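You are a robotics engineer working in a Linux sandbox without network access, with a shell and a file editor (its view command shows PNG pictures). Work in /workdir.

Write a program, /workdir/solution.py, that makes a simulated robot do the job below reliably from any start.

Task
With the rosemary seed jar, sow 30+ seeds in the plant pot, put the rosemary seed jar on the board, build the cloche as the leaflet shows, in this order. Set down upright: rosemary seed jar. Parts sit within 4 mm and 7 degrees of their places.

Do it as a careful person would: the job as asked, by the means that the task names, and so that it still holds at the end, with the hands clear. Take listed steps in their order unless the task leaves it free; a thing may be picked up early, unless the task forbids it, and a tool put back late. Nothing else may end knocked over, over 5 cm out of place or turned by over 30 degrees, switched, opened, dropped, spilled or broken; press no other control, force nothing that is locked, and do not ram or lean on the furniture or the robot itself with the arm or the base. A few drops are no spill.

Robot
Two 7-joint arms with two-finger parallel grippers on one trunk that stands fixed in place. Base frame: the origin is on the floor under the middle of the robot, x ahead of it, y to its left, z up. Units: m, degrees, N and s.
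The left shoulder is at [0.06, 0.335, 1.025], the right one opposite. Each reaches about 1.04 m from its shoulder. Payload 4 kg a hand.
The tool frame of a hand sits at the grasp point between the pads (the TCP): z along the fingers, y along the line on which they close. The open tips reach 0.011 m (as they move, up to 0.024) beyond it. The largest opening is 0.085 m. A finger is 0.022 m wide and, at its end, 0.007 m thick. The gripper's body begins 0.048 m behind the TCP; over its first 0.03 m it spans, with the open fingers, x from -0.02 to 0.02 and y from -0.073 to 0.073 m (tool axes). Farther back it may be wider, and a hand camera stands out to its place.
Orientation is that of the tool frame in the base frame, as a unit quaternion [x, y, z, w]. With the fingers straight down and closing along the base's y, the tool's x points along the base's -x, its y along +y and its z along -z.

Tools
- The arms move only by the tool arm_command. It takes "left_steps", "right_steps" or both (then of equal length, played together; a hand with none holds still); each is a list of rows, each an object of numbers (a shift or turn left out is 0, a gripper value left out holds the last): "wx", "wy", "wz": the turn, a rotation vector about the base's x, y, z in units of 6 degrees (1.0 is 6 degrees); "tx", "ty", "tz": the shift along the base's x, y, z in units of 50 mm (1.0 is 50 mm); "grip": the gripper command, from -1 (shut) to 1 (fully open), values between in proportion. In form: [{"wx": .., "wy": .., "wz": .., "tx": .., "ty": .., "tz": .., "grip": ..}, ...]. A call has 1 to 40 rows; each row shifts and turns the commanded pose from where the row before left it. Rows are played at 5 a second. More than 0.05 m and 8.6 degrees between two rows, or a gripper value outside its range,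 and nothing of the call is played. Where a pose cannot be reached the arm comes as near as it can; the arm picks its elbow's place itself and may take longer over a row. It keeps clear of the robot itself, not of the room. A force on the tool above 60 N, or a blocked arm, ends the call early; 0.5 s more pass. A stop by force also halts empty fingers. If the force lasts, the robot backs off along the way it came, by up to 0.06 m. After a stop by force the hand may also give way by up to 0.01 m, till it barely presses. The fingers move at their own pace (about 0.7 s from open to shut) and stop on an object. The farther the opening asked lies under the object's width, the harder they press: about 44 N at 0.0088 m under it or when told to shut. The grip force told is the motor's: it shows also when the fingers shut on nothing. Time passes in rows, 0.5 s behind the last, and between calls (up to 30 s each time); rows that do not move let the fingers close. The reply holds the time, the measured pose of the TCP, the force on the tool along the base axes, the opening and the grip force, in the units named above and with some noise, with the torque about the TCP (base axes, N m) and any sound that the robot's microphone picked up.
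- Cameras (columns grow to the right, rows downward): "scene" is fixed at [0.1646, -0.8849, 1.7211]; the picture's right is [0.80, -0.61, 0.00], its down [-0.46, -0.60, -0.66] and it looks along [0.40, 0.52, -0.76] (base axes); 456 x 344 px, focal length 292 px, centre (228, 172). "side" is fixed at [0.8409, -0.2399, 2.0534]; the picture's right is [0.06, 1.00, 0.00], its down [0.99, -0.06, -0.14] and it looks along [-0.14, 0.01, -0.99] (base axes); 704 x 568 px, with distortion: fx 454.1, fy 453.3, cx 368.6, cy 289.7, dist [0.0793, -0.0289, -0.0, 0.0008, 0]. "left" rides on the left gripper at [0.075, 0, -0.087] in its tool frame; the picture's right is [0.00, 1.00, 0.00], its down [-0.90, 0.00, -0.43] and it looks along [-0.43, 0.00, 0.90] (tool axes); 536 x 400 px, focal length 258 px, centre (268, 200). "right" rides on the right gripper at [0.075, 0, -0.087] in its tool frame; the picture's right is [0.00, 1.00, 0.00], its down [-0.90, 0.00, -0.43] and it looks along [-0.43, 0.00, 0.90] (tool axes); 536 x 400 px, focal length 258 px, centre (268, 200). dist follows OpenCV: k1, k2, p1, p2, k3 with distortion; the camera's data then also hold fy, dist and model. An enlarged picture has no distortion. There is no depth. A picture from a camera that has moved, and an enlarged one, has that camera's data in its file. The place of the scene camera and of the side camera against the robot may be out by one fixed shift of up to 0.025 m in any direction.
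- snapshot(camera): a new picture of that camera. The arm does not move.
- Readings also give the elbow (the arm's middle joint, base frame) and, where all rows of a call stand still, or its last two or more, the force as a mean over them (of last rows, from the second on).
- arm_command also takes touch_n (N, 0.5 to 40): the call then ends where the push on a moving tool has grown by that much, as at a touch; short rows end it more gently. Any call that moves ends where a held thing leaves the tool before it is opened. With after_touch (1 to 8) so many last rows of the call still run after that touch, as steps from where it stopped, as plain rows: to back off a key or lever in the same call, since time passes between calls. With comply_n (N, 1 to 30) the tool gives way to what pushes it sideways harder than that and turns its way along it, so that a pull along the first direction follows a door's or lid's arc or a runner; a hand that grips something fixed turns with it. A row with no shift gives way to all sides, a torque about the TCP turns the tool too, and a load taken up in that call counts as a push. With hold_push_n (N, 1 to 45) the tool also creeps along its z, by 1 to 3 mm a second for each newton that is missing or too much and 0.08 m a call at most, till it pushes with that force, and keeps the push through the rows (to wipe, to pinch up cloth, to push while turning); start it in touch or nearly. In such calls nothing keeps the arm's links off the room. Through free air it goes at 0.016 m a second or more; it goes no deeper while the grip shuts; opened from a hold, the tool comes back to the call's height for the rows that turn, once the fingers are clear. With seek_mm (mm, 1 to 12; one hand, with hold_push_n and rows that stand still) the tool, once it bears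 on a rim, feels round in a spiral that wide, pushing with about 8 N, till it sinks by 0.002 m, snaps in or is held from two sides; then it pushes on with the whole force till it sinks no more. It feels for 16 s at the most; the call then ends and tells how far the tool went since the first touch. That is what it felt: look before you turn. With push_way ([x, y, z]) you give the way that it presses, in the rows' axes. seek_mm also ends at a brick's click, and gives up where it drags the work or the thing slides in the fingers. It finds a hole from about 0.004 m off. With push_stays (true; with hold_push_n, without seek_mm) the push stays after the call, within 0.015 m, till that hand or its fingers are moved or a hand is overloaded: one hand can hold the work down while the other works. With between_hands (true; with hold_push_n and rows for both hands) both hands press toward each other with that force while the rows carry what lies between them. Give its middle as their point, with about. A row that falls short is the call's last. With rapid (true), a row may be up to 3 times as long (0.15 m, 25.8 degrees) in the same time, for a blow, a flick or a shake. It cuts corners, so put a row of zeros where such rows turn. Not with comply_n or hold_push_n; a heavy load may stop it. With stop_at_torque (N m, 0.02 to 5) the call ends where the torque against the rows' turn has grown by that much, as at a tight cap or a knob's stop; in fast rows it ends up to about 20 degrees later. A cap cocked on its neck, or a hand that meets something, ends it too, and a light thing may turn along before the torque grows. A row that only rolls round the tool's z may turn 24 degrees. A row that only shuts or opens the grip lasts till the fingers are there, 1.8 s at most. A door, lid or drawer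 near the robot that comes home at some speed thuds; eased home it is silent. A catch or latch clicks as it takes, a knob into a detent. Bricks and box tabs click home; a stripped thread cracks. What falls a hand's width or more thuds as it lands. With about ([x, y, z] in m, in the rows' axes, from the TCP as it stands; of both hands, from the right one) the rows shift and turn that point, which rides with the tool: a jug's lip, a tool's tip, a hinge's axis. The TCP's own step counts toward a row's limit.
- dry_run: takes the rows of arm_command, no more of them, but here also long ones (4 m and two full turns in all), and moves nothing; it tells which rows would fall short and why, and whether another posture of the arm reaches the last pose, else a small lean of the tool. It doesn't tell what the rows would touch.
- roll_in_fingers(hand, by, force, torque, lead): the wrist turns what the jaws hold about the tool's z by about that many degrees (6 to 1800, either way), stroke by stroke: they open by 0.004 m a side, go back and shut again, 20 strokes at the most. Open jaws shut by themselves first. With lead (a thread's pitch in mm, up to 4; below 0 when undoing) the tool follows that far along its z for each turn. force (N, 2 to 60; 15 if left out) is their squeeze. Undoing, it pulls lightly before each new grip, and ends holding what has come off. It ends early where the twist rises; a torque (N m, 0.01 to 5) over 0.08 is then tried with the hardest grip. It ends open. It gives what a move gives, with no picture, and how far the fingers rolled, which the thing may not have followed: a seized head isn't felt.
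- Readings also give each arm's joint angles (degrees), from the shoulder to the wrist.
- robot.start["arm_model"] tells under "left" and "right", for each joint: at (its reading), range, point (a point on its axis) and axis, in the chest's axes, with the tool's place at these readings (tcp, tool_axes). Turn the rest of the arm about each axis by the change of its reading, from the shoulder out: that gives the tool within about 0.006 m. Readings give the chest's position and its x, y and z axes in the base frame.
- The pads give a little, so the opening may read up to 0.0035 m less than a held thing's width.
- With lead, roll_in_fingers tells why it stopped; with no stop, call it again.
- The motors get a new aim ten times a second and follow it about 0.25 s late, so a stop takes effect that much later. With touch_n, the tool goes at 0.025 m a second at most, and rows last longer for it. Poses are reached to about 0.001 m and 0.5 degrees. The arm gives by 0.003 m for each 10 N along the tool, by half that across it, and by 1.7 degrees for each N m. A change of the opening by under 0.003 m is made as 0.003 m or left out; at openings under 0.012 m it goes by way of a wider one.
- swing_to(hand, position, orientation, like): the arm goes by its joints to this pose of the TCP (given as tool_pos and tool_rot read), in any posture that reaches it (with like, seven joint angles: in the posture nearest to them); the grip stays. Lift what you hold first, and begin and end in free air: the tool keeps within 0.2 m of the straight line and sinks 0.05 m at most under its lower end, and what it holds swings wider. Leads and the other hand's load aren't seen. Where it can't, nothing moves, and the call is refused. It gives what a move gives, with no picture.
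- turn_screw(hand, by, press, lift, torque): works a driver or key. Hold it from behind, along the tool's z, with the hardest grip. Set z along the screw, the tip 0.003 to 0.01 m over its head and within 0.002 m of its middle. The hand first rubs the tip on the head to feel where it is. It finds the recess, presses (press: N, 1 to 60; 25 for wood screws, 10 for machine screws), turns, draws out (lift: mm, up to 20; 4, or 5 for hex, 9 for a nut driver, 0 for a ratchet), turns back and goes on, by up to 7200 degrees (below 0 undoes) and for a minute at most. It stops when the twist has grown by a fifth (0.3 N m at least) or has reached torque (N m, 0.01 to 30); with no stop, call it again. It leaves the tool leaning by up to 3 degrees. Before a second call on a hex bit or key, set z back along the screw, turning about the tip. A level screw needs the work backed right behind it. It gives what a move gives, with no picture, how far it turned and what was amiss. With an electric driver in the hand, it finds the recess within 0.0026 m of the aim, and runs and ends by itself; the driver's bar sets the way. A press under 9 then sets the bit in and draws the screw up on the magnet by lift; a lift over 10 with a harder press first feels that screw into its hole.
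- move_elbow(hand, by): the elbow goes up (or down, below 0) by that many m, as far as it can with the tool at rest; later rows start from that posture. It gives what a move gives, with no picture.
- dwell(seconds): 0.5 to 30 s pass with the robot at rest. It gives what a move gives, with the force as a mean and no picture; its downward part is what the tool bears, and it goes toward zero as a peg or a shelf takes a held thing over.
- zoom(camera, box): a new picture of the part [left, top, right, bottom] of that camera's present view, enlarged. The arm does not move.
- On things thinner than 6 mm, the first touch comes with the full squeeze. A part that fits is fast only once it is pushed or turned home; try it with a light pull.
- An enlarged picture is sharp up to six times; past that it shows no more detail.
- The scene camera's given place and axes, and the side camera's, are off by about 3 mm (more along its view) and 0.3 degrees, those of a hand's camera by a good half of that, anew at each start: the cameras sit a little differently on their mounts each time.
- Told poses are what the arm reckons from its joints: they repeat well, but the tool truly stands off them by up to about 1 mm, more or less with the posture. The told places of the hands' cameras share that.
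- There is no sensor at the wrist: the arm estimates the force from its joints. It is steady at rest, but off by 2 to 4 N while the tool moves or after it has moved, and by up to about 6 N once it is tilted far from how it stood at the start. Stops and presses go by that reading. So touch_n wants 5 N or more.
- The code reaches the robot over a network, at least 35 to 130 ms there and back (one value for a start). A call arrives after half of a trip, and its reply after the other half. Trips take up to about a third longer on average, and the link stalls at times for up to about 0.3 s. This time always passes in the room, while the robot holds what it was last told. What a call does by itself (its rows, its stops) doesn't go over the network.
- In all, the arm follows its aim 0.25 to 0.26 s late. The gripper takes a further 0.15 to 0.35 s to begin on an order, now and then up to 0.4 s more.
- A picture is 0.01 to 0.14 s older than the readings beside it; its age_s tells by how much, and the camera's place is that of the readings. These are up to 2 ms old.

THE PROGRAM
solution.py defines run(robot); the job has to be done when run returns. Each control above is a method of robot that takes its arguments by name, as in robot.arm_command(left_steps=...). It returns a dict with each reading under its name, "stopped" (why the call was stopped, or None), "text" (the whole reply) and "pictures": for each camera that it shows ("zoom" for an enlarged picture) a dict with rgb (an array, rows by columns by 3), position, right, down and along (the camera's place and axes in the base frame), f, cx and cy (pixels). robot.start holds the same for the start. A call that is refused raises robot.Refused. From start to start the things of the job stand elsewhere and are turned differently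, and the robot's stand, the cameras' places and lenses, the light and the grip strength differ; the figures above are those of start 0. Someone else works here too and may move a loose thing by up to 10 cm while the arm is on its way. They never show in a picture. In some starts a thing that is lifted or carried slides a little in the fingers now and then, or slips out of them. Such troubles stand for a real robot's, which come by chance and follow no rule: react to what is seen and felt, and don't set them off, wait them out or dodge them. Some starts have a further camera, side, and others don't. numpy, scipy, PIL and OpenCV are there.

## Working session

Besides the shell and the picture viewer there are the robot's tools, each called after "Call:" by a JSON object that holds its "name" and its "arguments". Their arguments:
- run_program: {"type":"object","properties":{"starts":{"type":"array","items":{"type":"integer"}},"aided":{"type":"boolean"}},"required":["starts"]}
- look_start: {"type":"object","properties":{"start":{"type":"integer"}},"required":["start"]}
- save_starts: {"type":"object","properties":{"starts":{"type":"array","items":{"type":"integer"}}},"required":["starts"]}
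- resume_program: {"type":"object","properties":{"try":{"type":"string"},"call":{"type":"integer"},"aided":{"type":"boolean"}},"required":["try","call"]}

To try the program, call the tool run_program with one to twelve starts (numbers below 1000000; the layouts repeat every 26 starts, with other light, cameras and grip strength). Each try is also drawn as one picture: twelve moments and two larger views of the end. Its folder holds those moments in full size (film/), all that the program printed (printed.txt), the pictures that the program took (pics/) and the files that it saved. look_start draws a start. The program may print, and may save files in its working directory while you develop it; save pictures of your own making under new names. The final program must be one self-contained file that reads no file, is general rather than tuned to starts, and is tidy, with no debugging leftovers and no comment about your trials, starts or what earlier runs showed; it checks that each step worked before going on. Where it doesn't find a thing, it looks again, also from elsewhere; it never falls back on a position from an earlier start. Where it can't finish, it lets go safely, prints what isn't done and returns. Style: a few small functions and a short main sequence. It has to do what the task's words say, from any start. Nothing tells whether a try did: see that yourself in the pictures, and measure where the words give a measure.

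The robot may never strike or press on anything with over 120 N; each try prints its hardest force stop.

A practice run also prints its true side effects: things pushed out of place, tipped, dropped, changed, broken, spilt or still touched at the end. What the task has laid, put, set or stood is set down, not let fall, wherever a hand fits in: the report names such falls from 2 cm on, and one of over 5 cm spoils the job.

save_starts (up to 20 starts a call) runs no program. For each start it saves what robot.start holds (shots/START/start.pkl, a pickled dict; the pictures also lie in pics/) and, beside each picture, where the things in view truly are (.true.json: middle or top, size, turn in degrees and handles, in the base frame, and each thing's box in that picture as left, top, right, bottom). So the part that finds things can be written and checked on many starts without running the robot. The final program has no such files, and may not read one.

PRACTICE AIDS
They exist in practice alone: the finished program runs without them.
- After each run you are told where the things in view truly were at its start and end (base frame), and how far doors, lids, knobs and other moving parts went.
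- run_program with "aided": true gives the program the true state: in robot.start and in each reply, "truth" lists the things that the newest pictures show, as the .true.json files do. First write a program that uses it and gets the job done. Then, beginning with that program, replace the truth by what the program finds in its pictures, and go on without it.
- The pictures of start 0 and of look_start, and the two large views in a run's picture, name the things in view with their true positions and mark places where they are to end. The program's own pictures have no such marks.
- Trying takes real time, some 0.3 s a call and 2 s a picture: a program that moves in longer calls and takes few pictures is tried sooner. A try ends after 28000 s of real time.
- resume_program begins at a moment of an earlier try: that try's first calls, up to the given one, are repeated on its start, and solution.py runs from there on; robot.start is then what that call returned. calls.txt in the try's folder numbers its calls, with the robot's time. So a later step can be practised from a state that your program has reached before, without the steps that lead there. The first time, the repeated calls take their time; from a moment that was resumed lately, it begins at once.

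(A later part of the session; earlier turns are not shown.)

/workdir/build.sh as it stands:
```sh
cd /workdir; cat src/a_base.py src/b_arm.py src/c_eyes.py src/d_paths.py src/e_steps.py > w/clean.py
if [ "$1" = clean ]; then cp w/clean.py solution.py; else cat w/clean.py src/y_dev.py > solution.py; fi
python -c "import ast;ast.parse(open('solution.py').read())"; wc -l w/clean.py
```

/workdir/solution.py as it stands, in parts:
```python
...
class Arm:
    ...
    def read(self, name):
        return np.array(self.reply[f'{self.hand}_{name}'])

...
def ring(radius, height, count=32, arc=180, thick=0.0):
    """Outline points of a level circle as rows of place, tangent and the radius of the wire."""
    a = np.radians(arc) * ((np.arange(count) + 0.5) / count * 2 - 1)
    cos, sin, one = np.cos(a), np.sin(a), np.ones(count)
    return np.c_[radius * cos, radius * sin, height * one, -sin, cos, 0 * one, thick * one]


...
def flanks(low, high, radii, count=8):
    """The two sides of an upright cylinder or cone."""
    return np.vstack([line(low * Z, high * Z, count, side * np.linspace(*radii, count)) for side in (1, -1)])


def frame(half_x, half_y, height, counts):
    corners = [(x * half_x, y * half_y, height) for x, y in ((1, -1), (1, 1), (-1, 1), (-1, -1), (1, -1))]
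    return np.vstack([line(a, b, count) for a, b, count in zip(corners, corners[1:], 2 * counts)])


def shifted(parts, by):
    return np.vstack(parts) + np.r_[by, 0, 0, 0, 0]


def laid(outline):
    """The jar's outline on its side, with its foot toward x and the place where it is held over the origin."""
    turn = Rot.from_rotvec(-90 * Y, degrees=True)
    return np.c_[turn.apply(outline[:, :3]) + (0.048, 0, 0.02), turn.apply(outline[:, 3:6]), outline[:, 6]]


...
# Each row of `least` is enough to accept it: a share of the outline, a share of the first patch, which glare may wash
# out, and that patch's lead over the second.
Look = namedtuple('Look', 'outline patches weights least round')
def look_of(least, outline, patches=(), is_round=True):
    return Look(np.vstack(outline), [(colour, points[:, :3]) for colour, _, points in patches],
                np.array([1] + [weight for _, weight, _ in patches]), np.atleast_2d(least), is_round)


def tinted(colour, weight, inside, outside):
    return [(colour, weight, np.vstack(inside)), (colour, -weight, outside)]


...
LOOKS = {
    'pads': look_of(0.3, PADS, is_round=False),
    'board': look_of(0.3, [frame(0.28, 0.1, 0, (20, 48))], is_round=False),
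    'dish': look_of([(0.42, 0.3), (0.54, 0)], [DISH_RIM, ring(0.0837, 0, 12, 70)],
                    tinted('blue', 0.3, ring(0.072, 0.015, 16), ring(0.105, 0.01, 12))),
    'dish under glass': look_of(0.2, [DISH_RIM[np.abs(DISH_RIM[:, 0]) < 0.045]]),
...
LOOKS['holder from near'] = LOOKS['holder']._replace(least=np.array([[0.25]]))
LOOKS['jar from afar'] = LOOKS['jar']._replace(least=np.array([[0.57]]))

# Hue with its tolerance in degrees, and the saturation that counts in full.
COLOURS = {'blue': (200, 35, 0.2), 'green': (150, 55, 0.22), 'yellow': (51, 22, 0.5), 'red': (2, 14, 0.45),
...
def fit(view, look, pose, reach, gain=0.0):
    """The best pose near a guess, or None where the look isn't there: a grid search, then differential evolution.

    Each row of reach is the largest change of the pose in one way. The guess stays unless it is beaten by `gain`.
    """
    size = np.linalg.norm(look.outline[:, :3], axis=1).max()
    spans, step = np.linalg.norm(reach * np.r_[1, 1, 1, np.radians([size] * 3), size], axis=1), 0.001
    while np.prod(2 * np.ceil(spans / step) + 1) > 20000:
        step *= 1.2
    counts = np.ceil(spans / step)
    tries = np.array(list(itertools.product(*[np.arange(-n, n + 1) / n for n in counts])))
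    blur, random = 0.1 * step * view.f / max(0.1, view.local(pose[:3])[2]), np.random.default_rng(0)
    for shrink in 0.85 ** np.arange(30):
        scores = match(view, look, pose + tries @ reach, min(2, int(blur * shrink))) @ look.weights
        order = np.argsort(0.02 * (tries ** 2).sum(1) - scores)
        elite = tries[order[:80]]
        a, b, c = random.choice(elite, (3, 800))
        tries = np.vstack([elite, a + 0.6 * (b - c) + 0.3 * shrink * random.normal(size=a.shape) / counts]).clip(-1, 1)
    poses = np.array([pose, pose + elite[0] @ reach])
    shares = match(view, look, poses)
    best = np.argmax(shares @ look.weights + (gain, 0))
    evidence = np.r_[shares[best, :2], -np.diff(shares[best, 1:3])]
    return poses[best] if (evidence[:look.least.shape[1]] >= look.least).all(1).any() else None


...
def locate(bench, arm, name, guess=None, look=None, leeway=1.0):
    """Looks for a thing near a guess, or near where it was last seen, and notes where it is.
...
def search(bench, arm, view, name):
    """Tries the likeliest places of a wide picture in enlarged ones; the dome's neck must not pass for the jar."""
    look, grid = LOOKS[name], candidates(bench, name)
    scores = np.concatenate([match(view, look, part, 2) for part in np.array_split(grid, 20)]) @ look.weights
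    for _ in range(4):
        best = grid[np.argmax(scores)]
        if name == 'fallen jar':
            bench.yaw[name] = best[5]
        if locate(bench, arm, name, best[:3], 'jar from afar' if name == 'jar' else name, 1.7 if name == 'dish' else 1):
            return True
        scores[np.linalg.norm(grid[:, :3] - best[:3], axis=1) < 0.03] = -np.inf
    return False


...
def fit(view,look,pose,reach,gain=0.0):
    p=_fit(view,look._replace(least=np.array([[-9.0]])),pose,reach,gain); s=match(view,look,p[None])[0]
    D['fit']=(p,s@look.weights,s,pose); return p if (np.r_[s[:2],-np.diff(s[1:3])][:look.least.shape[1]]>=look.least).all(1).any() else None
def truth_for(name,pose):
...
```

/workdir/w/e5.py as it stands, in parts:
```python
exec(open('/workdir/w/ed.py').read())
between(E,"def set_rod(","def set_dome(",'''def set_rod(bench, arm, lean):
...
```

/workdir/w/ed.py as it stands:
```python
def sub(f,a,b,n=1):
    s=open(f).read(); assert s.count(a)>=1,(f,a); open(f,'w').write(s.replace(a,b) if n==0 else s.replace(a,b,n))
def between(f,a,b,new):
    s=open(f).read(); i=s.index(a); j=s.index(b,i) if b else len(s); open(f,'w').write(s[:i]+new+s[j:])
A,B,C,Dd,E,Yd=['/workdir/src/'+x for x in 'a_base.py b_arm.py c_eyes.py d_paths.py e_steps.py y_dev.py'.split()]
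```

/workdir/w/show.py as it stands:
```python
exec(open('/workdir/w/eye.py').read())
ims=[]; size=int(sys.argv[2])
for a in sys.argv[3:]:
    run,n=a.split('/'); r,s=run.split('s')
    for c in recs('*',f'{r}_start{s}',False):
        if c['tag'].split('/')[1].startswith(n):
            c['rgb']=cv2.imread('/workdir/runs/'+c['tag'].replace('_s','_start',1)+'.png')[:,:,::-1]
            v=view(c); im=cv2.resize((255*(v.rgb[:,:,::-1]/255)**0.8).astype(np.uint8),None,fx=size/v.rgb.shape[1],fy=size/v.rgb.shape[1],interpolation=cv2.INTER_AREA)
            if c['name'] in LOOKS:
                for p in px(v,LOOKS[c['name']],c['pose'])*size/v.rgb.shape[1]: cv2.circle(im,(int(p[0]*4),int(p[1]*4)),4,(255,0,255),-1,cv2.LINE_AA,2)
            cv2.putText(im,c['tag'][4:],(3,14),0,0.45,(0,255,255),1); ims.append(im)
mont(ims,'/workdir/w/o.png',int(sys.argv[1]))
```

```bash
cd /workdir; for s in 103 106 109 111 114; do echo == $s; grep -E "fallen-jar|PRINT|FOUND|STOOD" runs/053_start$s/log.txt | grep -vE "NOT .* 0\.[012][0-9] " | cut -c1-130 | head -14; done; ls runs/053_start103 | tail -8; grep -n "'fallen jar': look_of" -A6 runs/053_start103/*.py | head -20
```

```text
== 103
  137 c91   see 044_fallen-jar 0.58 0.83 d [0.1 0.1 0.0]  
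  137 c91 FOUND [0.65  0.312 0.8  ] 36.0 {'name': 'rosemary seed jar', 'centre': [0.655, 0.315, 0.82], 'size': [0.04, 0.04, 0.086]
  158 c96   NOT 045_fallen-jar 0.50 0.50 d [0.5 0.6 0.4]  
  159 c97 PRINT Setback the fallen jar is not where it was
  212 c151   see 073_fallen-jar 0.59 0.81 d [0.2 0.1 0.0]  
  212 c151 FOUND [0.65  0.312 0.8  ] 36.0 {'name': 'rosemary seed jar', 'centre': [0.655, 0.315, 0.82], 'size': [0.04, 0.04, 0.086
  232 c156   NOT 074_fallen-jar 0.51 0.48 d [0.4 0.4 -0.7]  
  233 c157 PRINT Setback the fallen jar is not where it was
  302 c206 PRINT EXC Traceback (most recent call last):
== 106
  169 c104   see 050_fallen-jar 0.56 0.85 d [3.4 -0.5 0.0]  
  169 c104 FOUND [0.724 0.313 0.801] 188.0 {'name': 'rosemary seed jar', 'centre': [0.718, 0.31, 0.82], 'size': [0.04, 0.04, 0.086
  180 c108   see 051_fallen-jar 0.58 0.88 d [-0.6 -2.1 -1.9]  
  182 c110   see 052_fallen-jar 0.61 0.76 d [-0.3 -0.3 -0.3]  
  184 c112   see 053_fallen-jar 0.59 0.62 d [-0.1 -0.2 -0.4]  
  185 c114   NOT 054_fallen-jar 0.52 0.39 d [-0.2 0.3 0.4]  
  188 c115 PRINT Setback the fallen jar is not where it was
  257 c182   see 089_fallen-jar 0.57 0.83 d [3.5 3.5 0.0]  
  257 c182 FOUND [0.724 0.313 0.801] 188.0 {'name': 'rosemary seed jar', 'centre': [0.718, 0.31, 0.82], 'size': [0.04, 0.04, 0.086
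  268 c186   see 090_fallen-jar 0.59 0.87 d [-0.6 -2.2 -2.2]  
  269 c188   see 091_fallen-jar 0.58 0.77 d [-0.5 -0.2 -0.2]  
  271 c190   see 092_fallen-jar 0.59 0.61 d [-0.1 0.1 -0.3]  
  273 c192   NOT 093_fallen-jar 0.49 0.30 d [-0.0 -0.2 0.5]  
  275 c193 PRINT Setback the fallen jar is not where it was
== 109
  229 c145   see 065_fallen-jar 0.45 0.83 d [1.5 2.4 0.0]  
  229 c145 FOUND [0.706 0.269 0.8  ] 132.0 {'name': 'rosemary seed jar', 'centre': [0.703, 0.274, 0.821], 'size': [0.04, 0.04, 0.0
  241 c149   see 066_fallen-jar 0.46 0.58 d [-0.1 -0.2 -2.4]  
  243 c151   NOT 067_fallen-jar 0.36 0.79 d [-0.8 1.0 1.1]  
  245 c152 PRINT Setback the fallen jar is not where it was
  328 c227   see 106_fallen-jar 0.44 0.85 d [1.9 1.4 0.0]  
  328 c227 FOUND [0.706 0.268 0.8  ] 132.0 {'name': 'rosemary seed jar', 'centre': [0.703, 0.274, 0.821], 'size': [0.04, 0.04, 0.0
  340 c231   see 107_fallen-jar 0.41 0.67 d [0.3 -0.2 -1.4]  
  342 c233   see 108_fallen-jar 0.42 0.56 d [-0.5 1.1 0.2]  
  344 c235   NOT 109_fallen-jar 0.41 0.54 d [-0.4 0.0 -0.7]  
  346 c236 PRINT Setback the fallen jar is not where it was
  392 c284 PRINT EXC Traceback (most recent call last):
== 111
  147 c91   NOT 043_fallen-jar 0.55 0.31 d [-1.3 1.7 0.0]  
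  168 c101   NOT 048_fallen-jar 0.52 0.49 d [-0.1 -0.6 0.0]  
  176 c110   NOT 053_fallen-jar 0.43 0.41 d [-1.6 0.1 0.0]  
  182 c119   NOT 058_fallen-jar 0.30 1.00 d [-1.7 -0.2 0.0]  
  182 c120   see 059_fallen-jar 0.42 1.00 d [6.3 0.1 0.0]  
  182 c120 FOUND [0.615 0.255 0.8  ] 90.0 {'name': 'rosemary seed jar', 'centre': [0.586, 0.412, 0.82], 'size': [0.04, 0.04, 0.086
  196 c125 PRINT Setback the fallen jar is not where it was
  265 c189   NOT 093_fallen-jar 0.47 0.49 d [0.1 0.1 0.0]  
  273 c198   NOT 098_fallen-jar 0.43 0.44 d [-1.5 0.3 0.0]  
  280 c207   NOT 103_fallen-jar 0.31 1.00 d [-1.7 -0.2 0.0]  
  280 c209   NOT 105_fallen-jar 0.37 1.00 d [6.5 1.5 0.0]  
  300 c217   NOT 108_fallen-jar 0.30 0.30 d [-1.2 0.9 0.0]  
  300 c220 PRINT Trouble not found: fallen jar
== 114
  137 c91   NOT 043_fallen-jar 0.32 0.38 d [-2.2 -0.8 0.0]  
  137 c93   see 045_fallen-jar 0.40 0.96 d [0.7 0.1 0.0]  
  137 c93 FOUND [0.642 0.248 0.8  ] 90.0 {'name': 'rosemary seed jar', 'centre': [0.669, 0.38, 0.82], 'size': [0.04, 0.04, 0.086],
  158 c98   see 046_fallen-jar 0.40 0.70 d [7.2 -1.9 4.5]  
  160 c100   NOT 047_fallen-jar 0.35 0.74 d [1.4 -1.8 -0.8]  
  161 c101 PRINT Setback the fallen jar is not where it was
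  208 c158   see 077_fallen-jar 0.40 0.97 d [0.9 -0.1 0.0]  
  208 c158 FOUND [0.642 0.248 0.8  ] 91.0 {'name': 'rosemary seed jar', 'centre': [0.669, 0.38, 0.82], 'size': [0.04, 0.04, 0.086]
  228 c163   see 078_fallen-jar 0.40 0.64 d [7.9 -0.3 0.5]  
  230 c165   NOT 079_fallen-jar 0.34 0.71 d [0.4 -1.4 0.4]  
  232 c166 PRINT Setback the fallen jar is not where it was
  275 c214 PRINT EXC Traceback (most recent call last):
099_jar-from-afar.png
calls.txt
film
film.png
log.txt
pics
printed.txt
solution.py
358:    'fallen jar': look_of((0.38, 0.55),
359-                          [laid(ring(0.0152, 0.070, 12, thick=0.0017)), laid(ring(0.0195, 0.001, 12)),
360-                           laid(flanks(0.004, 0.056, (0.0201, 0.0201), 14))],
361-                          [('wire', 0.4, laid(ring(0.0152, 0.070, 8, 90)))]
362-                          + tinted('tint', 0.6, shifted([frame(0.018, 0.011, 0.02, (1, 3))], 0.02 * X),
363-                                   shifted([frame(0.05, 0.032, 0.02, (2, 4))], 0.012 * X)), is_round=False),
364-    'dome': look_of([(0.35, 0.3), (0.5, 0)],
```

```bash
cd /workdir; grep -n "def wire" -A6 runs/053_start103/solution.py; grep EXC -A25 runs/053_start103/log.txt | tail -12; python w/show.py 4 330 053s111/043 053s111/059 053s114/045 053s114/044 053s106/054 053s109/067 053s111/111 051s107/012
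```

```text
441:    def wire(self):
442-        """Where something thin is darker than what lies on both sides of it."""
443-        grey = cv2.blur(self.grey(), (3, 3)) + 5
444-        return ramp(grey / cv2.morphologyEx(grey, cv2.MORPH_CLOSE, np.ones((31, 31))), 0.6, 0.3)
445-
446-    def tint(self):
447-        """How much greener than red the picture is, as it is through the jar's glass."""
  File "solution.py", line 1366, in _run
    survey(bench,['jar'])
    ~~~~~~^^^^^^^^^^^^^^^
  File "solution.py", line 852, in survey
    raise Trouble('not found: ' + ', '.join(missing))
<run_path>.Trouble: not found: jar

  302 c206 END pot [246.0 49.0] z -32 tilt 0
  302 c206 END stake [57.9 -174.7] z -3 tilt 2
  302 c206 END thermometer [-18.9 -299.3] z -4 tilt 4
  302 c206 END dome [-16.0 194.0] z -7 tilt 0
  302 c206 END plug [-38.0 -154.0] z -181 tilt 0
```

View /workdir/w/o.png

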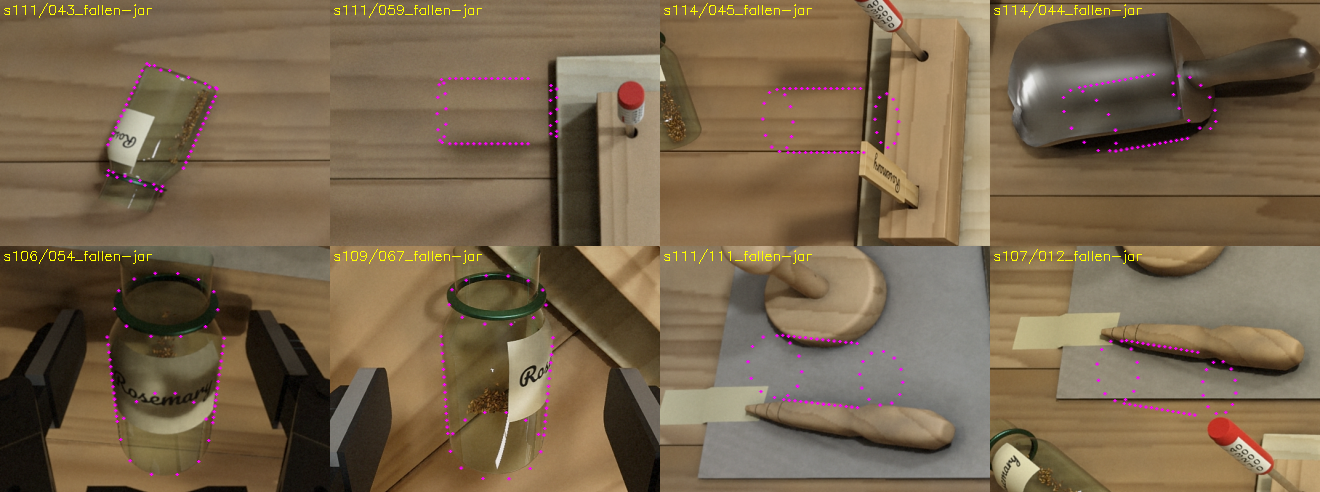

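```bash
cd /workdir; python - <<'EOF'
exec(open('/workdir/w/ed.py').read())
between(C,"    'fallen jar': look_of(","    'dome': look_of(","""    'fallen jar': look_of((0.33, 0.4, 0.08),
                          [laid(ring(0.0152, 0.070, 12, thick=0.0017)), laid(ring(0.0195, 0.001, 12)),
                           laid(flanks(0.004, 0.056, (0.0201, 0.0201), 14))],
                          [('wire', 0.4, laid(ring(0.0152, 0.070, 8, 90)))]
                          + tinted('tint', 0.6, shifted([frame(0.018, 0.011, 0.02, (1, 3))], 0.02 * X),
                                   shifted([frame(0.05, 0.032, 0.02, (2, 4))], 0.012 * X)), is_round=False),
""")
sub(C,"# out, and that patch's lead over the second.","# out, and the second patch's lead over the third.")
sub(C,"-np.diff(shares[best, 1:3])","-np.diff(shares[best, 2:4])")
sub(Yd,"-np.diff(s[1:3])","-np.diff(s[2:4])")
EOF
sh build.sh; cat w/x_topple.py >> solution.py
```

```text
1241 w/clean.py
```

Call:
{"name": "run_program", "arguments": {"starts": [103,106,109,111,114,105], "aided": true}}

```text
start 103: the program ran to its end; ended at 447 s after 309 calls; force stops 0; side effects: none; picture: runs/054_start103/film.png
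truly, at the start (base frame, m): rosemary seed jar middle [0.733, 0.283, 0.843], turned -94.0 degrees; plant pot middle [0.899, -0.053, 0.846], turned 93.0 degrees; board top [0.653, -0.102, 0.808], turned 95.0 degrees; cloche dish middle [0.653, -0.102, 0.826], turned 95.0 degrees; plant stake middle [0.716, -0.335, 0.869], turned 95.0 degrees; stem thermometer middle [0.629, -0.343, 0.869], turned 94.0 degrees; clear dome middle [0.637, 0.092, 0.901], turned 95.0 degrees; vent plug middle [0.615, -0.256, 0.82], turned 95.0 degrees; cloche board middle [0.653, -0.102, 0.804], turned 95.0 degrees; stake holder middle [0.671, -0.336, 0.823], turned 95.0 degrees
truly, at the end (base frame, m): rosemary seed jar middle [0.667, 0.208, 0.82], turned 75.0 degrees; plant pot middle [0.899, -0.053, 0.846], turned 93.0 degrees; board top [0.653, -0.102, 0.808], turned 95.0 degrees; cloche dish middle [0.653, -0.102, 0.826], turned 95.0 degrees; plant stake middle [0.716, -0.335, 0.869], turned 95.0 degrees; stem thermometer middle [0.629, -0.343, 0.869], turned 94.0 degrees; clear dome middle [0.637, 0.092, 0.901], turned 95.0 degrees; vent plug middle [0.615, -0.256, 0.82], turned 95.0 degrees
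truly, parts that move: seed drawer slides from 0 (shut) to 300 (open) mm: 0 at the start, 0 to 0 on the way, 0 at the end; kitchen scale tare button slides from 0 (shut) to 2 (open) mm: -0 at the start, -0 to -0 on the way, -0 at the end
Setback no arm has a clear way
Setback no arm has a clear way
EXC Traceback (most recent call last):
  File "solution.py", line 1341, in run
    try: _run(Spy(robot))
         ~~~~^^^^^^^^^^^^
  File "solution.py", line 1367, in _run
    survey(bench,['jar'])
    ~~~~~~^^^^^^^^^^^^^^^
  File "solution.py", line 853, in survey
    raise Trouble('not found: ' + ', '.join(missing))
<run_path>.Trouble: not found: jar

start 106: the program ran to its end; ended at 409 s after 250 calls; force stops 0; side effects: none; picture: runs/054_start106/film.png
truly, at the start (base frame, m): rosemary seed jar middle [0.68, 0.309, 0.843], turned -92.0 degrees; plant pot middle [0.893, -0.04, 0.846], turned 154.0 degrees; board top [0.665, -0.085, 0.81], turned 95.0 degrees; cloche dish middle [0.665, -0.085, 0.828], turned 95.0 degrees; plant stake middle [0.73, -0.318, 0.872], turned 95.0 degrees; stem thermometer middle [0.637, -0.325, 0.871], turned 95.0 degrees; clear dome middle [0.647, 0.109, 0.903], turned 95.0 degrees; vent plug middle [0.628, -0.239, 0.822], turned 95.0 degrees; cloche board middle [0.665, -0.085, 0.806], turned 95.0 degrees; stake holder middle [0.685, -0.319, 0.825], turned 95.0 degrees
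truly, at the end (base frame, m): rosemary seed jar middle [0.679, 0.312, 0.843], turned 118.0 degrees; plant pot middle [0.893, -0.04, 0.846], turned 154.0 degrees; board top [0.665, -0.085, 0.81], turned 95.0 degrees; cloche dish middle [0.665, -0.085, 0.828], turned 95.0 degrees; plant stake middle [0.73, -0.318, 0.872], turned 95.0 degrees; stem thermometer middle [0.637, -0.325, 0.871], turned 95.0 degrees; clear dome middle [0.647, 0.109, 0.903], turned 95.0 degrees; vent plug middle [0.628, -0.239, 0.822], turned 95.0 degrees
truly, parts that move: seed drawer slides from 0 (shut) to 300 (open) mm: 0 at the start, 0 to 0 on the way, 0 at the end; label drawer slides from 0 (shut) to 300 (open) mm: 0 at the start, 0 to 0 on the way, 0 at the end; kitchen scale tare button slides from 0 (shut) to 2 (open) mm: -0 at the start, -0 to -0 on the way, -0 at the end

start 109: the program ran to its end; ended at 367 s after 243 calls; force stops 0; side effects: none; picture: runs/054_start109/film.png
truly, at the start (base frame, m): rosemary seed jar middle [0.673, 0.323, 0.843], turned -82.0 degrees; plant pot middle [0.883, -0.199, 0.846], turned 139.0 degrees; board top [0.653, -0.031, 0.808], turned -91.0 degrees; cloche dish middle [0.653, -0.031, 0.826], turned -91.0 degrees; plant stake middle [0.613, 0.202, 0.869], turned -91.0 degrees; stem thermometer middle [0.705, 0.205, 0.869], turned -91.0 degrees; clear dome middle [0.649, -0.226, 0.901], turned -91.0 degrees; vent plug middle [0.706, 0.118, 0.82], turned -91.0 degrees; cloche leaflet middle [0.665, -0.656, 0.933], turned -88.0 degrees; stake holder middle [0.658, 0.204, 0.823], turned -91.0 degrees
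truly, at the end (base frame, m): rosemary seed jar middle [0.674, 0.325, 0.843], turned 90.0 degrees; plant pot middle [0.883, -0.199, 0.846], turned 139.0 degrees; board top [0.653, -0.031, 0.808], turned -91.0 degrees; cloche dish middle [0.653, -0.031, 0.826], turned -91.0 degrees; plant stake middle [0.613, 0.202, 0.869], turned -91.0 degrees; stem thermometer middle [0.705, 0.205, 0.869], turned -91.0 degrees; clear dome middle [0.649, -0.226, 0.901], turned -91.0 degrees; vent plug middle [0.706, 0.118, 0.82], turned -91.0 degrees
truly, parts that move: seed drawer slides from 0 (shut) to 300 (open) mm: 0 at the start, 0 to 0 on the way, 0 at the end; label drawer slides from 0 (shut) to 300 (open) mm: 0 at the start, 0 to 0 on the way, 0 at the end

start 111: the program ran to its end; ended at 531 s after 329 calls; force stops 0; side effects: none; picture: runs/054_start111/film.png
truly, at the start (base frame, m): rosemary seed jar middle [0.605, 0.307, 0.843], turned -77.0 degrees; plant pot middle [0.84, -0.025, 0.846], turned 120.0 degrees; board top [0.559, -0.049, 0.808], turned -89.0 degrees; cloche dish middle [0.559, -0.049, 0.826], turned -89.0 degrees; plant stake middle [0.51, 0.183, 0.869], turned -89.0 degrees; stem thermometer middle [0.603, 0.189, 0.869], turned -89.0 degrees; clear dome middle [0.563, -0.244, 0.901], turned -89.0 degrees; vent plug middle [0.607, 0.102, 0.82], turned -89.0 degrees; cloche board middle [0.559, -0.049, 0.804], turned -89.0 degrees; stake holder middle [0.555, 0.186, 0.823], turned -89.0 degrees; label drawer middle [0.621, -0.05, 0.689], slid to 0.0 (shut 0.0, open 0.3); plant label middle [0.745, -0.35, 0.804], turned -80.0 degrees
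truly, at the end (base frame, m): rosemary seed jar middle [0.606, 0.308, 0.843], turned -92.0 degrees; plant pot middle [0.84, -0.025, 0.846], turned 120.0 degrees; board top [0.559, -0.049, 0.808], turned -89.0 degrees; cloche dish middle [0.559, -0.049, 0.826], turned -89.0 degrees; plant stake middle [0.493, 0.184, 0.87], turned -83.0 degrees; stem thermometer middle [0.587, 0.196, 0.869], turned -105.0 degrees; clear dome middle [0.563, -0.244, 0.901], turned -89.0 degrees; vent plug middle [0.607, 0.102, 0.82], turned -89.0 degrees
truly, parts that move: label drawer slides from 0 (shut) to 300 (open) mm: 0 at the start, 0 to 0 on the way, 0 at the end; seed drawer slides from 0 (shut) to 300 (open) mm: 0 at the start, 0 to 0 on the way, 0 at the end; kitchen scale tare button slides from 0 (shut) to 2 (open) mm: -0 at the start, -0 to -0 on the way, -0 at the end
Setback the fallen jar is not where it was

start 114: the program ran to its end; ended at 462 s after 338 calls; force stops 0; side effects: none; picture: runs/054_start114/film.png
truly, at the start (base frame, m): rosemary seed jar middle [0.641, 0.372, 0.843], turned -77.0 degrees; plant pot middle [0.875, -0.016, 0.846], turned -42.0 degrees; board top [0.633, -0.036, 0.808], turned -90.0 degrees; cloche dish middle [0.633, -0.036, 0.826], turned -90.0 degrees; plant stake middle [0.587, 0.197, 0.869], turned -90.0 degrees; stem thermometer middle [0.68, 0.202, 0.869], turned -90.0 degrees; clear dome middle [0.633, -0.231, 0.901], turned -90.0 degrees; vent plug middle [0.683, 0.114, 0.82], turned -90.0 degrees; cloche board middle [0.633, -0.036, 0.804], turned -90.0 degrees; stake holder middle [0.632, 0.199, 0.823], turned -90.0 degrees
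truly, at the end (base frame, m): rosemary seed jar middle [0.685, 0.361, 0.82], turned 14.0 degrees; plant pot middle [0.875, -0.016, 0.846], turned -42.0 degrees; board top [0.633, -0.036, 0.808], turned -90.0 degrees; cloche dish middle [0.633, -0.036, 0.826], turned -90.0 degrees; plant stake middle [0.587, 0.197, 0.869], turned -90.0 degrees; stem thermometer middle [0.68, 0.202, 0.869], turned -90.0 degrees; clear dome middle [0.633, -0.231, 0.901], turned -90.0 degrees; vent plug middle [0.683, 0.114, 0.82], turned -90.0 degrees
truly, parts that move: seed drawer slides from 0 (shut) to 300 (open) mm: 0 at the start, 0 to 0 on the way, 0 at the end; label drawer slides from 0 (shut) to 300 (open) mm: 0 at the start, 0 to 0 on the way, 0 at the end; kitchen scale tare button slides from 0 (shut) to 2 (open) mm: -0 at the start, -0 to -0 on the way, -0 at the end
Setback the fallen jar is not where it was
Setback the fallen jar is not where it was
EXC Traceback (most recent call last):
  File "solution.py", line 1341, in run
    try: _run(Spy(robot))
         ~~~~^^^^^^^^^^^^
  File "solution.py", line 1367, in _run
    survey(bench,['jar'])
    ~~~~~~^^^^^^^^^^^^^^^
  File "solution.py", line 853, in survey
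    raise Trouble('not found: ' + ', '.join(missing))
<run_path>.Trouble: not found: jar

start 105: the program ran to its end; ended at 274 s after 216 calls; force stops 0; side effects: none; picture: runs/054_start105/film.png
truly, at the start (base frame, m): rosemary seed jar middle [0.695, 0.283, 0.843], turned -87.0 degrees; plant pot middle [0.911, 0.024, 0.846], turned 121.0 degrees; board top [0.668, -0.043, 0.808], turned -90.0 degrees; cloche dish middle [0.668, -0.043, 0.826], turned -90.0 degrees; plant stake middle [0.621, 0.19, 0.869], turned -90.0 degrees; stem thermometer middle [0.714, 0.195, 0.869], turned -89.0 degrees; clear dome middle [0.67, -0.237, 0.901], turned -90.0 degrees; vent plug middle [0.717, 0.108, 0.82], turned -90.0 degrees; stake holder middle [0.666, 0.192, 0.823], turned -90.0 degrees
truly, at the end (base frame, m): rosemary seed jar middle [0.708, 0.263, 0.821], turned -147.0 degrees; plant pot middle [0.911, 0.024, 0.846], turned 121.0 degrees; board top [0.668, -0.043, 0.808], turned -90.0 degrees; cloche dish middle [0.668, -0.043, 0.826], turned -90.0 degrees; plant stake middle [0.621, 0.19, 0.869], turned -90.0 degrees; stem thermometer middle [0.714, 0.195, 0.869], turned -89.0 degrees; clear dome middle [0.67, -0.238, 0.901], turned -90.0 degrees; vent plug middle [0.717, 0.108, 0.82], turned -90.0 degrees
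truly, parts that move: seed drawer slides from 0 (shut) to 300 (open) mm: 0 at the start, 0 to 0 on the way, 0 at the end; label drawer slides from 0 (shut) to 300 (open) mm: 0 at the start, 0 to 0 on the way, 0 at the end
Setback the fallen jar is not where it was
Setback the fallen jar is not where it was
EXC Traceback (most recent call last):
  File "solution.py", line 1341, in run
    try: _run(Spy(robot))
         ~~~~^^^^^^^^^^^^
  File "solution.py", line 1367, in _run
    survey(bench,['jar'])
    ~~~~~~^^^^^^^^^^^^^^^
  File "solution.py", line 853, in survey
    raise Trouble('not found: ' + ', '.join(missing))
<run_path>.Trouble: not found: jar
```

```bash
cd /workdir; for s in 103 106 109 111 114 105; do echo == $s; grep -E "fallen-jar|PRINT|FOUND|STOOD|TOPPLED|STANDING|MOVED|stop:|begin" runs/054_start$s/log.txt | grep -vE "NOT .* 0\.[012][0-9] " | grep -vE "begin.*y0 l36" | sed "s/{'name': 'rosemary seed jar', //; s/'size': \[[^]]*\],//" | cut -c1-140 | head -24; done
```

```text
== 103
   51 c18 begin ('right', 'y12 l70', ['l14', 'r5', 'l1'])
   79 c36 TOPPLED 0
   94 c39 MOVED jar [-96.0 44.0 -23.0] yaw 225.0 tilt 90
  138 c92   see 045_fallen-jar 0.56 0.98 d [-1.4 -0.1 0.0]  
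  138 c92 FOUND [0.632 0.323 0.8  ] 41.0 'centre': [0.637, 0.327, 0.82],  'yaw': 131.0, 'tilt': 90, 'foot_top_z': [0.792, 0.848]}
  157 c94 begin ('left', 'y41 l20', ['l1', 'rinf', 'r1'])
  160 c97   see 046_fallen-jar 0.49 0.89 d [0.8 1.1 -0.9]  
  162 c99   see 047_fallen-jar 0.45 0.77 d [-0.4 -0.2 -0.1]  
  164 c101   see 048_fallen-jar 0.45 0.67 d [0.0 -0.0 0.2]  
  165 c103   see 049_fallen-jar 0.44 0.53 d [-0.0 -0.3 0.3]  
  193 c119 stop: stopped in row 13 (left hand): the force on the tool changed F [-0.8, 0.8, -1.2] w 0.0396 []
  198 c122 STOOD 'centre': [0.734, 0.284, 0.843],  'yaw': 177.0, 'tilt': 1, 'foot_top_z': [0.8, 0.886]}
  234 c131 begin ('right', 'y12 l70', ['l9', 'r6'])
  261 c149 TOPPLED 1
  265 c151 MOVED jar [-67.0 -76.0 -23.0] yaw -102.0 tilt 90
  326 c205   see 088_fallen-jar 0.43 0.95 d [1.2 1.9 0.0]  
  326 c205 FOUND [0.661 0.21  0.8  ] 344.0 'centre': [0.667, 0.208, 0.82],  'yaw': 75.0, 'tilt': 90, 'foot_top_z': [0.794, 0.845]}
  326 c205 PRINT Setback no arm has a clear way
  388 c262   see 119_fallen-jar 0.43 0.94 d [1.7 1.8 0.0]  
  388 c262 FOUND [0.661 0.21  0.8  ] 345.0 'centre': [0.667, 0.208, 0.82],  'yaw': 75.0, 'tilt': 90, 'foot_top_z': [0.794, 0.845]}
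  388 c262 PRINT Setback no arm has a clear way
  445 c309 PRINT EXC Traceback (most recent call last):
== 106
   59 c19 begin ('right', 'y12 l70', ['l6', 'r2', 'l1'])
   78 c34 stop: None F [0.2, 0.0, -1.4] w 0.0384 ['right hand out of reach, approached as far as the arm can: row 11 (row 11: joint 4 at its
   84 c37 stop: None F [-0.1, 0.1, -2.5] w 0.0848 ['right hand out of reach, approached as far as the arm can: row 7 (row 7: joint 4 at its 
   84 c37 TOPPLED 2
   84 c38 stop: None F [-1.0, -0.3, -4.5] w 0.0848 ['right hand out of reach, approached as far as the arm can: row 2 (row 2: joint 4 at its
   88 c40 MOVED jar [37.0 3.0 -23.0] yaw 12.0 tilt 90
  147 c95   NOT 046_fallen-jar 0.30 0.63 d [-1.9 1.3 0.0]  
  168 c104   NOT 050_fallen-jar 0.31 0.45 d [-1.2 2.3 0.0]  
  168 c105   see 051_fallen-jar 0.49 1.00 d [2.5 0.9 0.0]  
  168 c105 FOUND [0.723 0.315 0.801] 190.0 'centre': [0.717, 0.312, 0.82],  'yaw': -80.0, 'tilt': 90, 'foot_top_z': [0.797, 0.843]}
  177 c106 begin ('left', 'y-170 l5', ['linf', 'rinf', 'l13', 'rinf'])
  180 c109   see 052_fallen-jar 0.59 0.99 d [-0.2 -1.3 -2.4]  
  182 c111   see 053_fallen-jar 0.60 0.96 d [-0.6 -0.5 -0.5]  
  184 c113   see 054_fallen-jar 0.59 0.95 d [0.2 0.1 0.5]  
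  185 c115   see 055_fallen-jar 0.54 0.73 d [-0.1 0.1 0.4]  
  210 c128 stop: stopped in row 14 (left hand): the force on the tool changed F [0.1, 0.4, -1.0] w 0.0393 []
  215 c131 STOOD 'centre': [0.679, 0.311, 0.843],  'yaw': -159.0, 'tilt': 1, 'foot_top_z': [0.8, 0.886]}
  251 c140 begin ('right', 'y12 l70', ['l5', 'r2'])
  278 c158 TOPPLED 0
  282 c160 MOVED jar [-102.0 44.0 -23.0] yaw 110.0 tilt 90
  341 c213   see 093_fallen-jar 0.59 1.00 d [-1.9 0.7 0.0]  
  341 c213 FOUND [0.573 0.351 0.801] 42.0 'centre': [0.577, 0.354, 0.82],  'yaw': -49.0, 'tilt': 90, 'foot_top_z': [0.799, 0.841]}
  357 c215 begin ('left', 'y42 l20', ['l1', 'rinf', 'r1'])
  360 c218   see 094_fallen-jar 0.49 0.95 d [0.2 -0.6 -1.4]  
== 109
   37 c19 begin ('right', 'y12 l70', ['l11', 'r3'])
   62 c37 TOPPLED 1
   65 c39 MOVED jar [18.0 28.0 -23.0] yaw 77.0 tilt 90
  118 c91   see 044_fallen-jar 0.53 0.95 d [-2.0 -1.8 0.0]  
  118 c91 FOUND [0.692 0.356 0.801] 265.0 'centre': [0.691, 0.351, 0.82],  'yaw': -5.0, 'tilt': 90, 'foot_top_z': [0.792, 0.848]}
  137 c93 begin ('left', 'y-95 l20', ['l3', 'rinf', 'r0'])
  140 c96   see 045_fallen-jar 0.60 1.00 d [-0.3 -1.1 -2.5]  
  142 c98   see 046_fallen-jar 0.57 1.00 d [0.1 0.1 0.2]  
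  144 c100   see 047_fallen-jar 0.54 1.00 d [-0.0 -0.1 0.0]  
  145 c102   see 048_fallen-jar 0.49 1.00 d [-0.2 0.1 0.2]  
  175 c118 stop: stopped in row 13 (left hand): the force on the tool changed F [0.4, -1.6, -0.8] w 0.0391 []
  180 c121 STOOD 'centre': [0.673, 0.324, 0.843],  'yaw': 156.0, 'tilt': 0, 'foot_top_z': [0.8, 0.886]}
  210 c130 begin ('right', 'y12 l70', ['l11', 'r3'])
  236 c148 stop: None F [-1.2, -1.9, -1.1] w 0.0853 ['right hand out of reach, approached as far as the arm can: row 7 (row 7: joint 4 at it
  236 c148 TOPPLED 2
  237 c149 stop: None F [-2.1, -0.3, -1.4] w 0.0853 ['right hand out of reach, approached as far as the arm can: row 2 (row 2: joint 4 at it
  240 c151 MOVED jar [30.0 -5.0 -23.0] yaw -57.0 tilt 90
  293 c203   NOT 085_fallen-jar 0.31 1.00 d [1.6 1.4 0.0]  
  293 c205   see 087_fallen-jar 0.55 0.90 d [-0.7 -6.8 0.0]  
  293 c205 FOUND [0.709 0.321 0.801] 189.0 'centre': [0.703, 0.319, 0.82],  'yaw': 99.0, 'tilt': 90, 'foot_top_z': [0.793, 0.847]}
  312 c207 begin ('left', 'y-171 l5', ['linf', 'rinf', 'l7', 'rinf', 'r0'])
  315 c210   see 088_fallen-jar 0.57 0.98 d [-1.5 -1.9 -3.7]  
  317 c212   see 089_fallen-jar 0.48 0.96 d [-0.2 0.6 0.3]  
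  319 c214   see 090_fallen-jar 0.47 0.95 d [0.2 -0.6 0.0]  
== 111
   50 c18 begin ('left', 'y-48 l70', ['l3', 'r3'])
   75 c36 TOPPLED 0
   93 c39 MOVED jar [5.0 -39.0 -22.0] yaw 58.0 tilt 89
  147 c91   see 043_fallen-jar 0.54 1.00 d [2.2 -0.5 0.0]  
  147 c91 FOUND [0.607 0.262 0.8  ] 75.0 'centre': [0.61, 0.268, 0.821],  'yaw': -19.0, 'tilt': 89, 'foot_top_z': [0.795, 0.846]}
  164 c93 begin ('left', 'y75 l5', ['l607', 'rinf', 'l142', 'rinf', 'r1'])
  167 c96   see 044_fallen-jar 0.53 1.00 d [1.8 2.1 -1.5]  
  169 c98   see 045_fallen-jar 0.41 0.99 d [-0.2 -0.0 0.0]  
  170 c100   see 046_fallen-jar 0.37 1.00 d [0.5 0.3 -0.5]  
  172 c102   see 047_fallen-jar 0.38 0.95 d [-0.5 0.4 0.6]  
  197 c115 stop: stopped in row 12 (left hand): the force on the tool changed F [0.3, -7.1, 4.5] w 0.0384 []
  202 c118 STOOD 'centre': [0.605, 0.307, 0.843],  'yaw': -46.0, 'tilt': 1, 'foot_top_z': [0.8, 0.886]}
  244 c128 begin ('left', 'y-48 l70', ['l2', 'r4', 'r1'])
  270 c146 TOPPLED 1
  289 c149 MOVED jar [37.0 -7.0 -23.0] yaw -22.0 tilt 90
  378 c231   see 101_fallen-jar 0.39 0.98 d [-2.0 -0.9 0.0]  
  378 c231 FOUND [0.475 0.209 0.8  ] 271.0 'centre': [0.642, 0.3, 0.82],  'yaw': -68.0, 'tilt': 90, 'foot_top_z': [0.792, 0.848]}
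  394 c232 begin ('left', 'y-89 l20', ['l163', 'rinf', 'l302', 'rinf'])
  396 c235 MOVED stake [-17.0 1.0 1.0] yaw 6.0 tilt 1
  396 c235 MOVED thermometer [-17.0 5.0 0.0] yaw -16.0 tilt 7
  396 c235 MOVED holder [-18.0 5.0 0.0] yaw 6.0 tilt 0
  398 c236 PRINT Setback the fallen jar is not where it was
  452 c290   NOT 130_fallen-jar 0.32 0.62 d [0.8 0.1 0.0]  
  452 c291   see 131_fallen-jar 0.47 0.83 d [-0.4 -0.7 0.0]  
== 114
   54 c18 begin ('right', 'y24 l70', ['l2', 'r0', 'l1'])
   80 c36 stop: None F [0.6, 2.2, -0.2] w 0.0851 ['right hand out of reach, approached as far as the arm can: row 7 (row 7: joint 4 at its e
   80 c36 TOPPLED 2
   81 c37 stop: None F [0.2, 1.4, 0.7] w 0.0851 ['right hand out of reach, approached as far as the arm can: row 2 (row 2: joint 4 at its en
   84 c39 MOVED jar [29.0 3.0 -23.0] yaw 8.0 tilt 90
  138 c94   NOT 046_fallen-jar 0.41 0.97 d [-3.2 2.5 0.0]  
  159 c101   see 048_fallen-jar 0.52 0.92 d [1.7 -3.0 0.0]  
  159 c101 FOUND [0.675 0.377 0.8  ] 201.0 'centre': [0.67, 0.375, 0.82],  'yaw': -69.0, 'tilt': 90, 'foot_top_z': [0.798, 0.842]}
  166 c102 begin ('left', 'y-159 l5', ['linf', 'rinf', 'l5', 'rinf'])
  169 c105   see 049_fallen-jar 0.59 0.98 d [0.4 0.3 -1.2]  
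  171 c107   see 050_fallen-jar 0.58 0.97 d [-0.4 0.0 -0.1]  
  172 c109   see 051_fallen-jar 0.57 0.60 d [0.6 -0.1 0.1]  
  174 c111   see 052_fallen-jar 0.58 0.53 d [0.1 0.2 0.0]  
  201 c127 stop: stopped in row 13 (left hand): the force on the tool changed F [-1.8, 0.0, 3.4] w 0.0391 []
  206 c130 STOOD 'centre': [0.641, 0.372, 0.843],  'yaw': -157.0, 'tilt': 0, 'foot_top_z': [0.8, 0.886]}
  232 c139 begin ('right', 'y24 l70', ['l2', 'r0'])
  258 c157 TOPPLED 0
  263 c159 MOVED jar [44.0 -10.0 -23.0] yaw 171.0 tilt 90
  316 c211   see 089_fallen-jar 0.58 0.96 d [1.1 -0.1 0.0]  
  316 c211 FOUND [0.687 0.355 0.8  ] 104.0 'centre': [0.685, 0.361, 0.82],  'yaw': 14.0, 'tilt': 90, 'foot_top_z': [0.792, 0.848]}
  334 c213 begin ('left', 'y104 l20', ['l4', 'rinf', 'r1'])
  336 c216   see 090_fallen-jar 0.52 0.93 d [0.3 2.1 -1.2]  
  338 c218   see 091_fallen-jar 0.47 0.89 d [0.1 -0.4 0.9]  
  339 c220   see 092_fallen-jar 0.49 0.56 d [-0.5 -0.3 0.1]  
== 105
   48 c18 begin ('left', 'y-60 l70', ['l6', 'r33', 'r4'])
   74 c36 TOPPLED 2
   80 c38 MOVED jar [13.0 -20.0 -22.0] yaw -60.0 tilt 88
  121 c89   see 043_fallen-jar 0.44 0.95 d [0.4 0.6 0.0]  
  121 c89 FOUND [0.712 0.26  0.8  ] 120.0 'centre': [0.708, 0.263, 0.821],  'yaw': -147.0, 'tilt': 88, 'foot_top_z': [0.793, 0.85]}
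  138 c91 begin ('left', 'y120 l5', ['linf', 'rinf', 'l15', 'rinf', 'r0'])
  141 c94   see 044_fallen-jar 0.39 0.93 d [-2.6 0.5 -0.7]  
  143 c96   see 045_fallen-jar 0.42 0.73 d [0.9 -1.4 0.3]  
  144 c98   see 046_fallen-jar 0.41 0.66 d [0.3 -0.5 1.7]  
  146 c100   NOT 047_fallen-jar 0.31 0.86 d [-1.7 2.7 -1.4]  
  149 c101 PRINT Setback the fallen jar is not where it was
  154 c102 stop: None F [-0.4, -1.8, 0.8] w 0.0647 ['left hand out of reach, approached as far as the arm can: row 7 (row 7: joint 4, 6 at i
  155 c103 stop: None F [0.7, -1.9, -0.9] w 0.0647 ['left hand out of reach, approached as far as the arm can: row 2 (row 2: joint 4, 6 at i
  199 c156   see 075_fallen-jar 0.45 0.95 d [8.4 4.8 0.0]  
  199 c156 FOUND [0.712 0.26  0.8  ] 120.0 'centre': [0.708, 0.263, 0.821],  'yaw': -147.0, 'tilt': 88, 'foot_top_z': [0.793, 0.85]}
  217 c158 begin ('left', 'y120 l5', ['linf', 'rinf', 'l14', 'rinf', 'r0'])
  219 c161   see 076_fallen-jar 0.42 0.93 d [-2.2 0.2 -0.6]  
  220 c163   see 077_fallen-jar 0.34 0.94 d [0.1 -0.1 0.4]  
  222 c165   see 078_fallen-jar 0.38 0.71 d [0.4 -1.4 0.8]  
  226 c168 PRINT Setback the fallen jar is not where it was
  232 c169 stop: None F [0.4, -0.9, -0.8] w 0.0647 ['left hand out of reach, approached as far as the arm can: row 7 (row 7: joint 4, 6 at i
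  233 c170 stop: None F [0.1, -0.6, 0.2] w 0.0647 ['left hand out of reach, approached as far as the arm can: row 2 (row 2: joint 4, 6 at it
  272 c216 PRINT EXC Traceback (most recent call last):
```

```bash
cd /workdir; python - <<'EOF'
exec(open('/workdir/w/ed.py').read())
sub(C,"""look_of((0.33, 0.4, 0.08),""","""look_of((0.27, 0.3),""")
sub(C,"""LOOKS['jar from afar'] = LOOKS['jar']._replace(least=np.array([[0.57]]))
""","""LOOKS['jar from afar'] = LOOKS['jar']._replace(least=np.array([[0.57]]))
LOOKS['fallen jar from afar'] = LOOKS['fallen jar']._replace(least=np.array([[0.42, 0.6, 0.08]]))
""")
sub(E,"""        if locate(bench, arm, name, best[:3], 'jar from afar' if name == 'jar' else name, 1.7 if name == 'dish' else 1):""",
"""        if locate(bench, arm, name, best[:3], name + ' from afar' * ('jar' in name), 1.7 if name == 'dish' else 1):""")
EOF
sh build.sh; cat w/x_topple.py >> solution.py
```

```text
1242 w/clean.py
```

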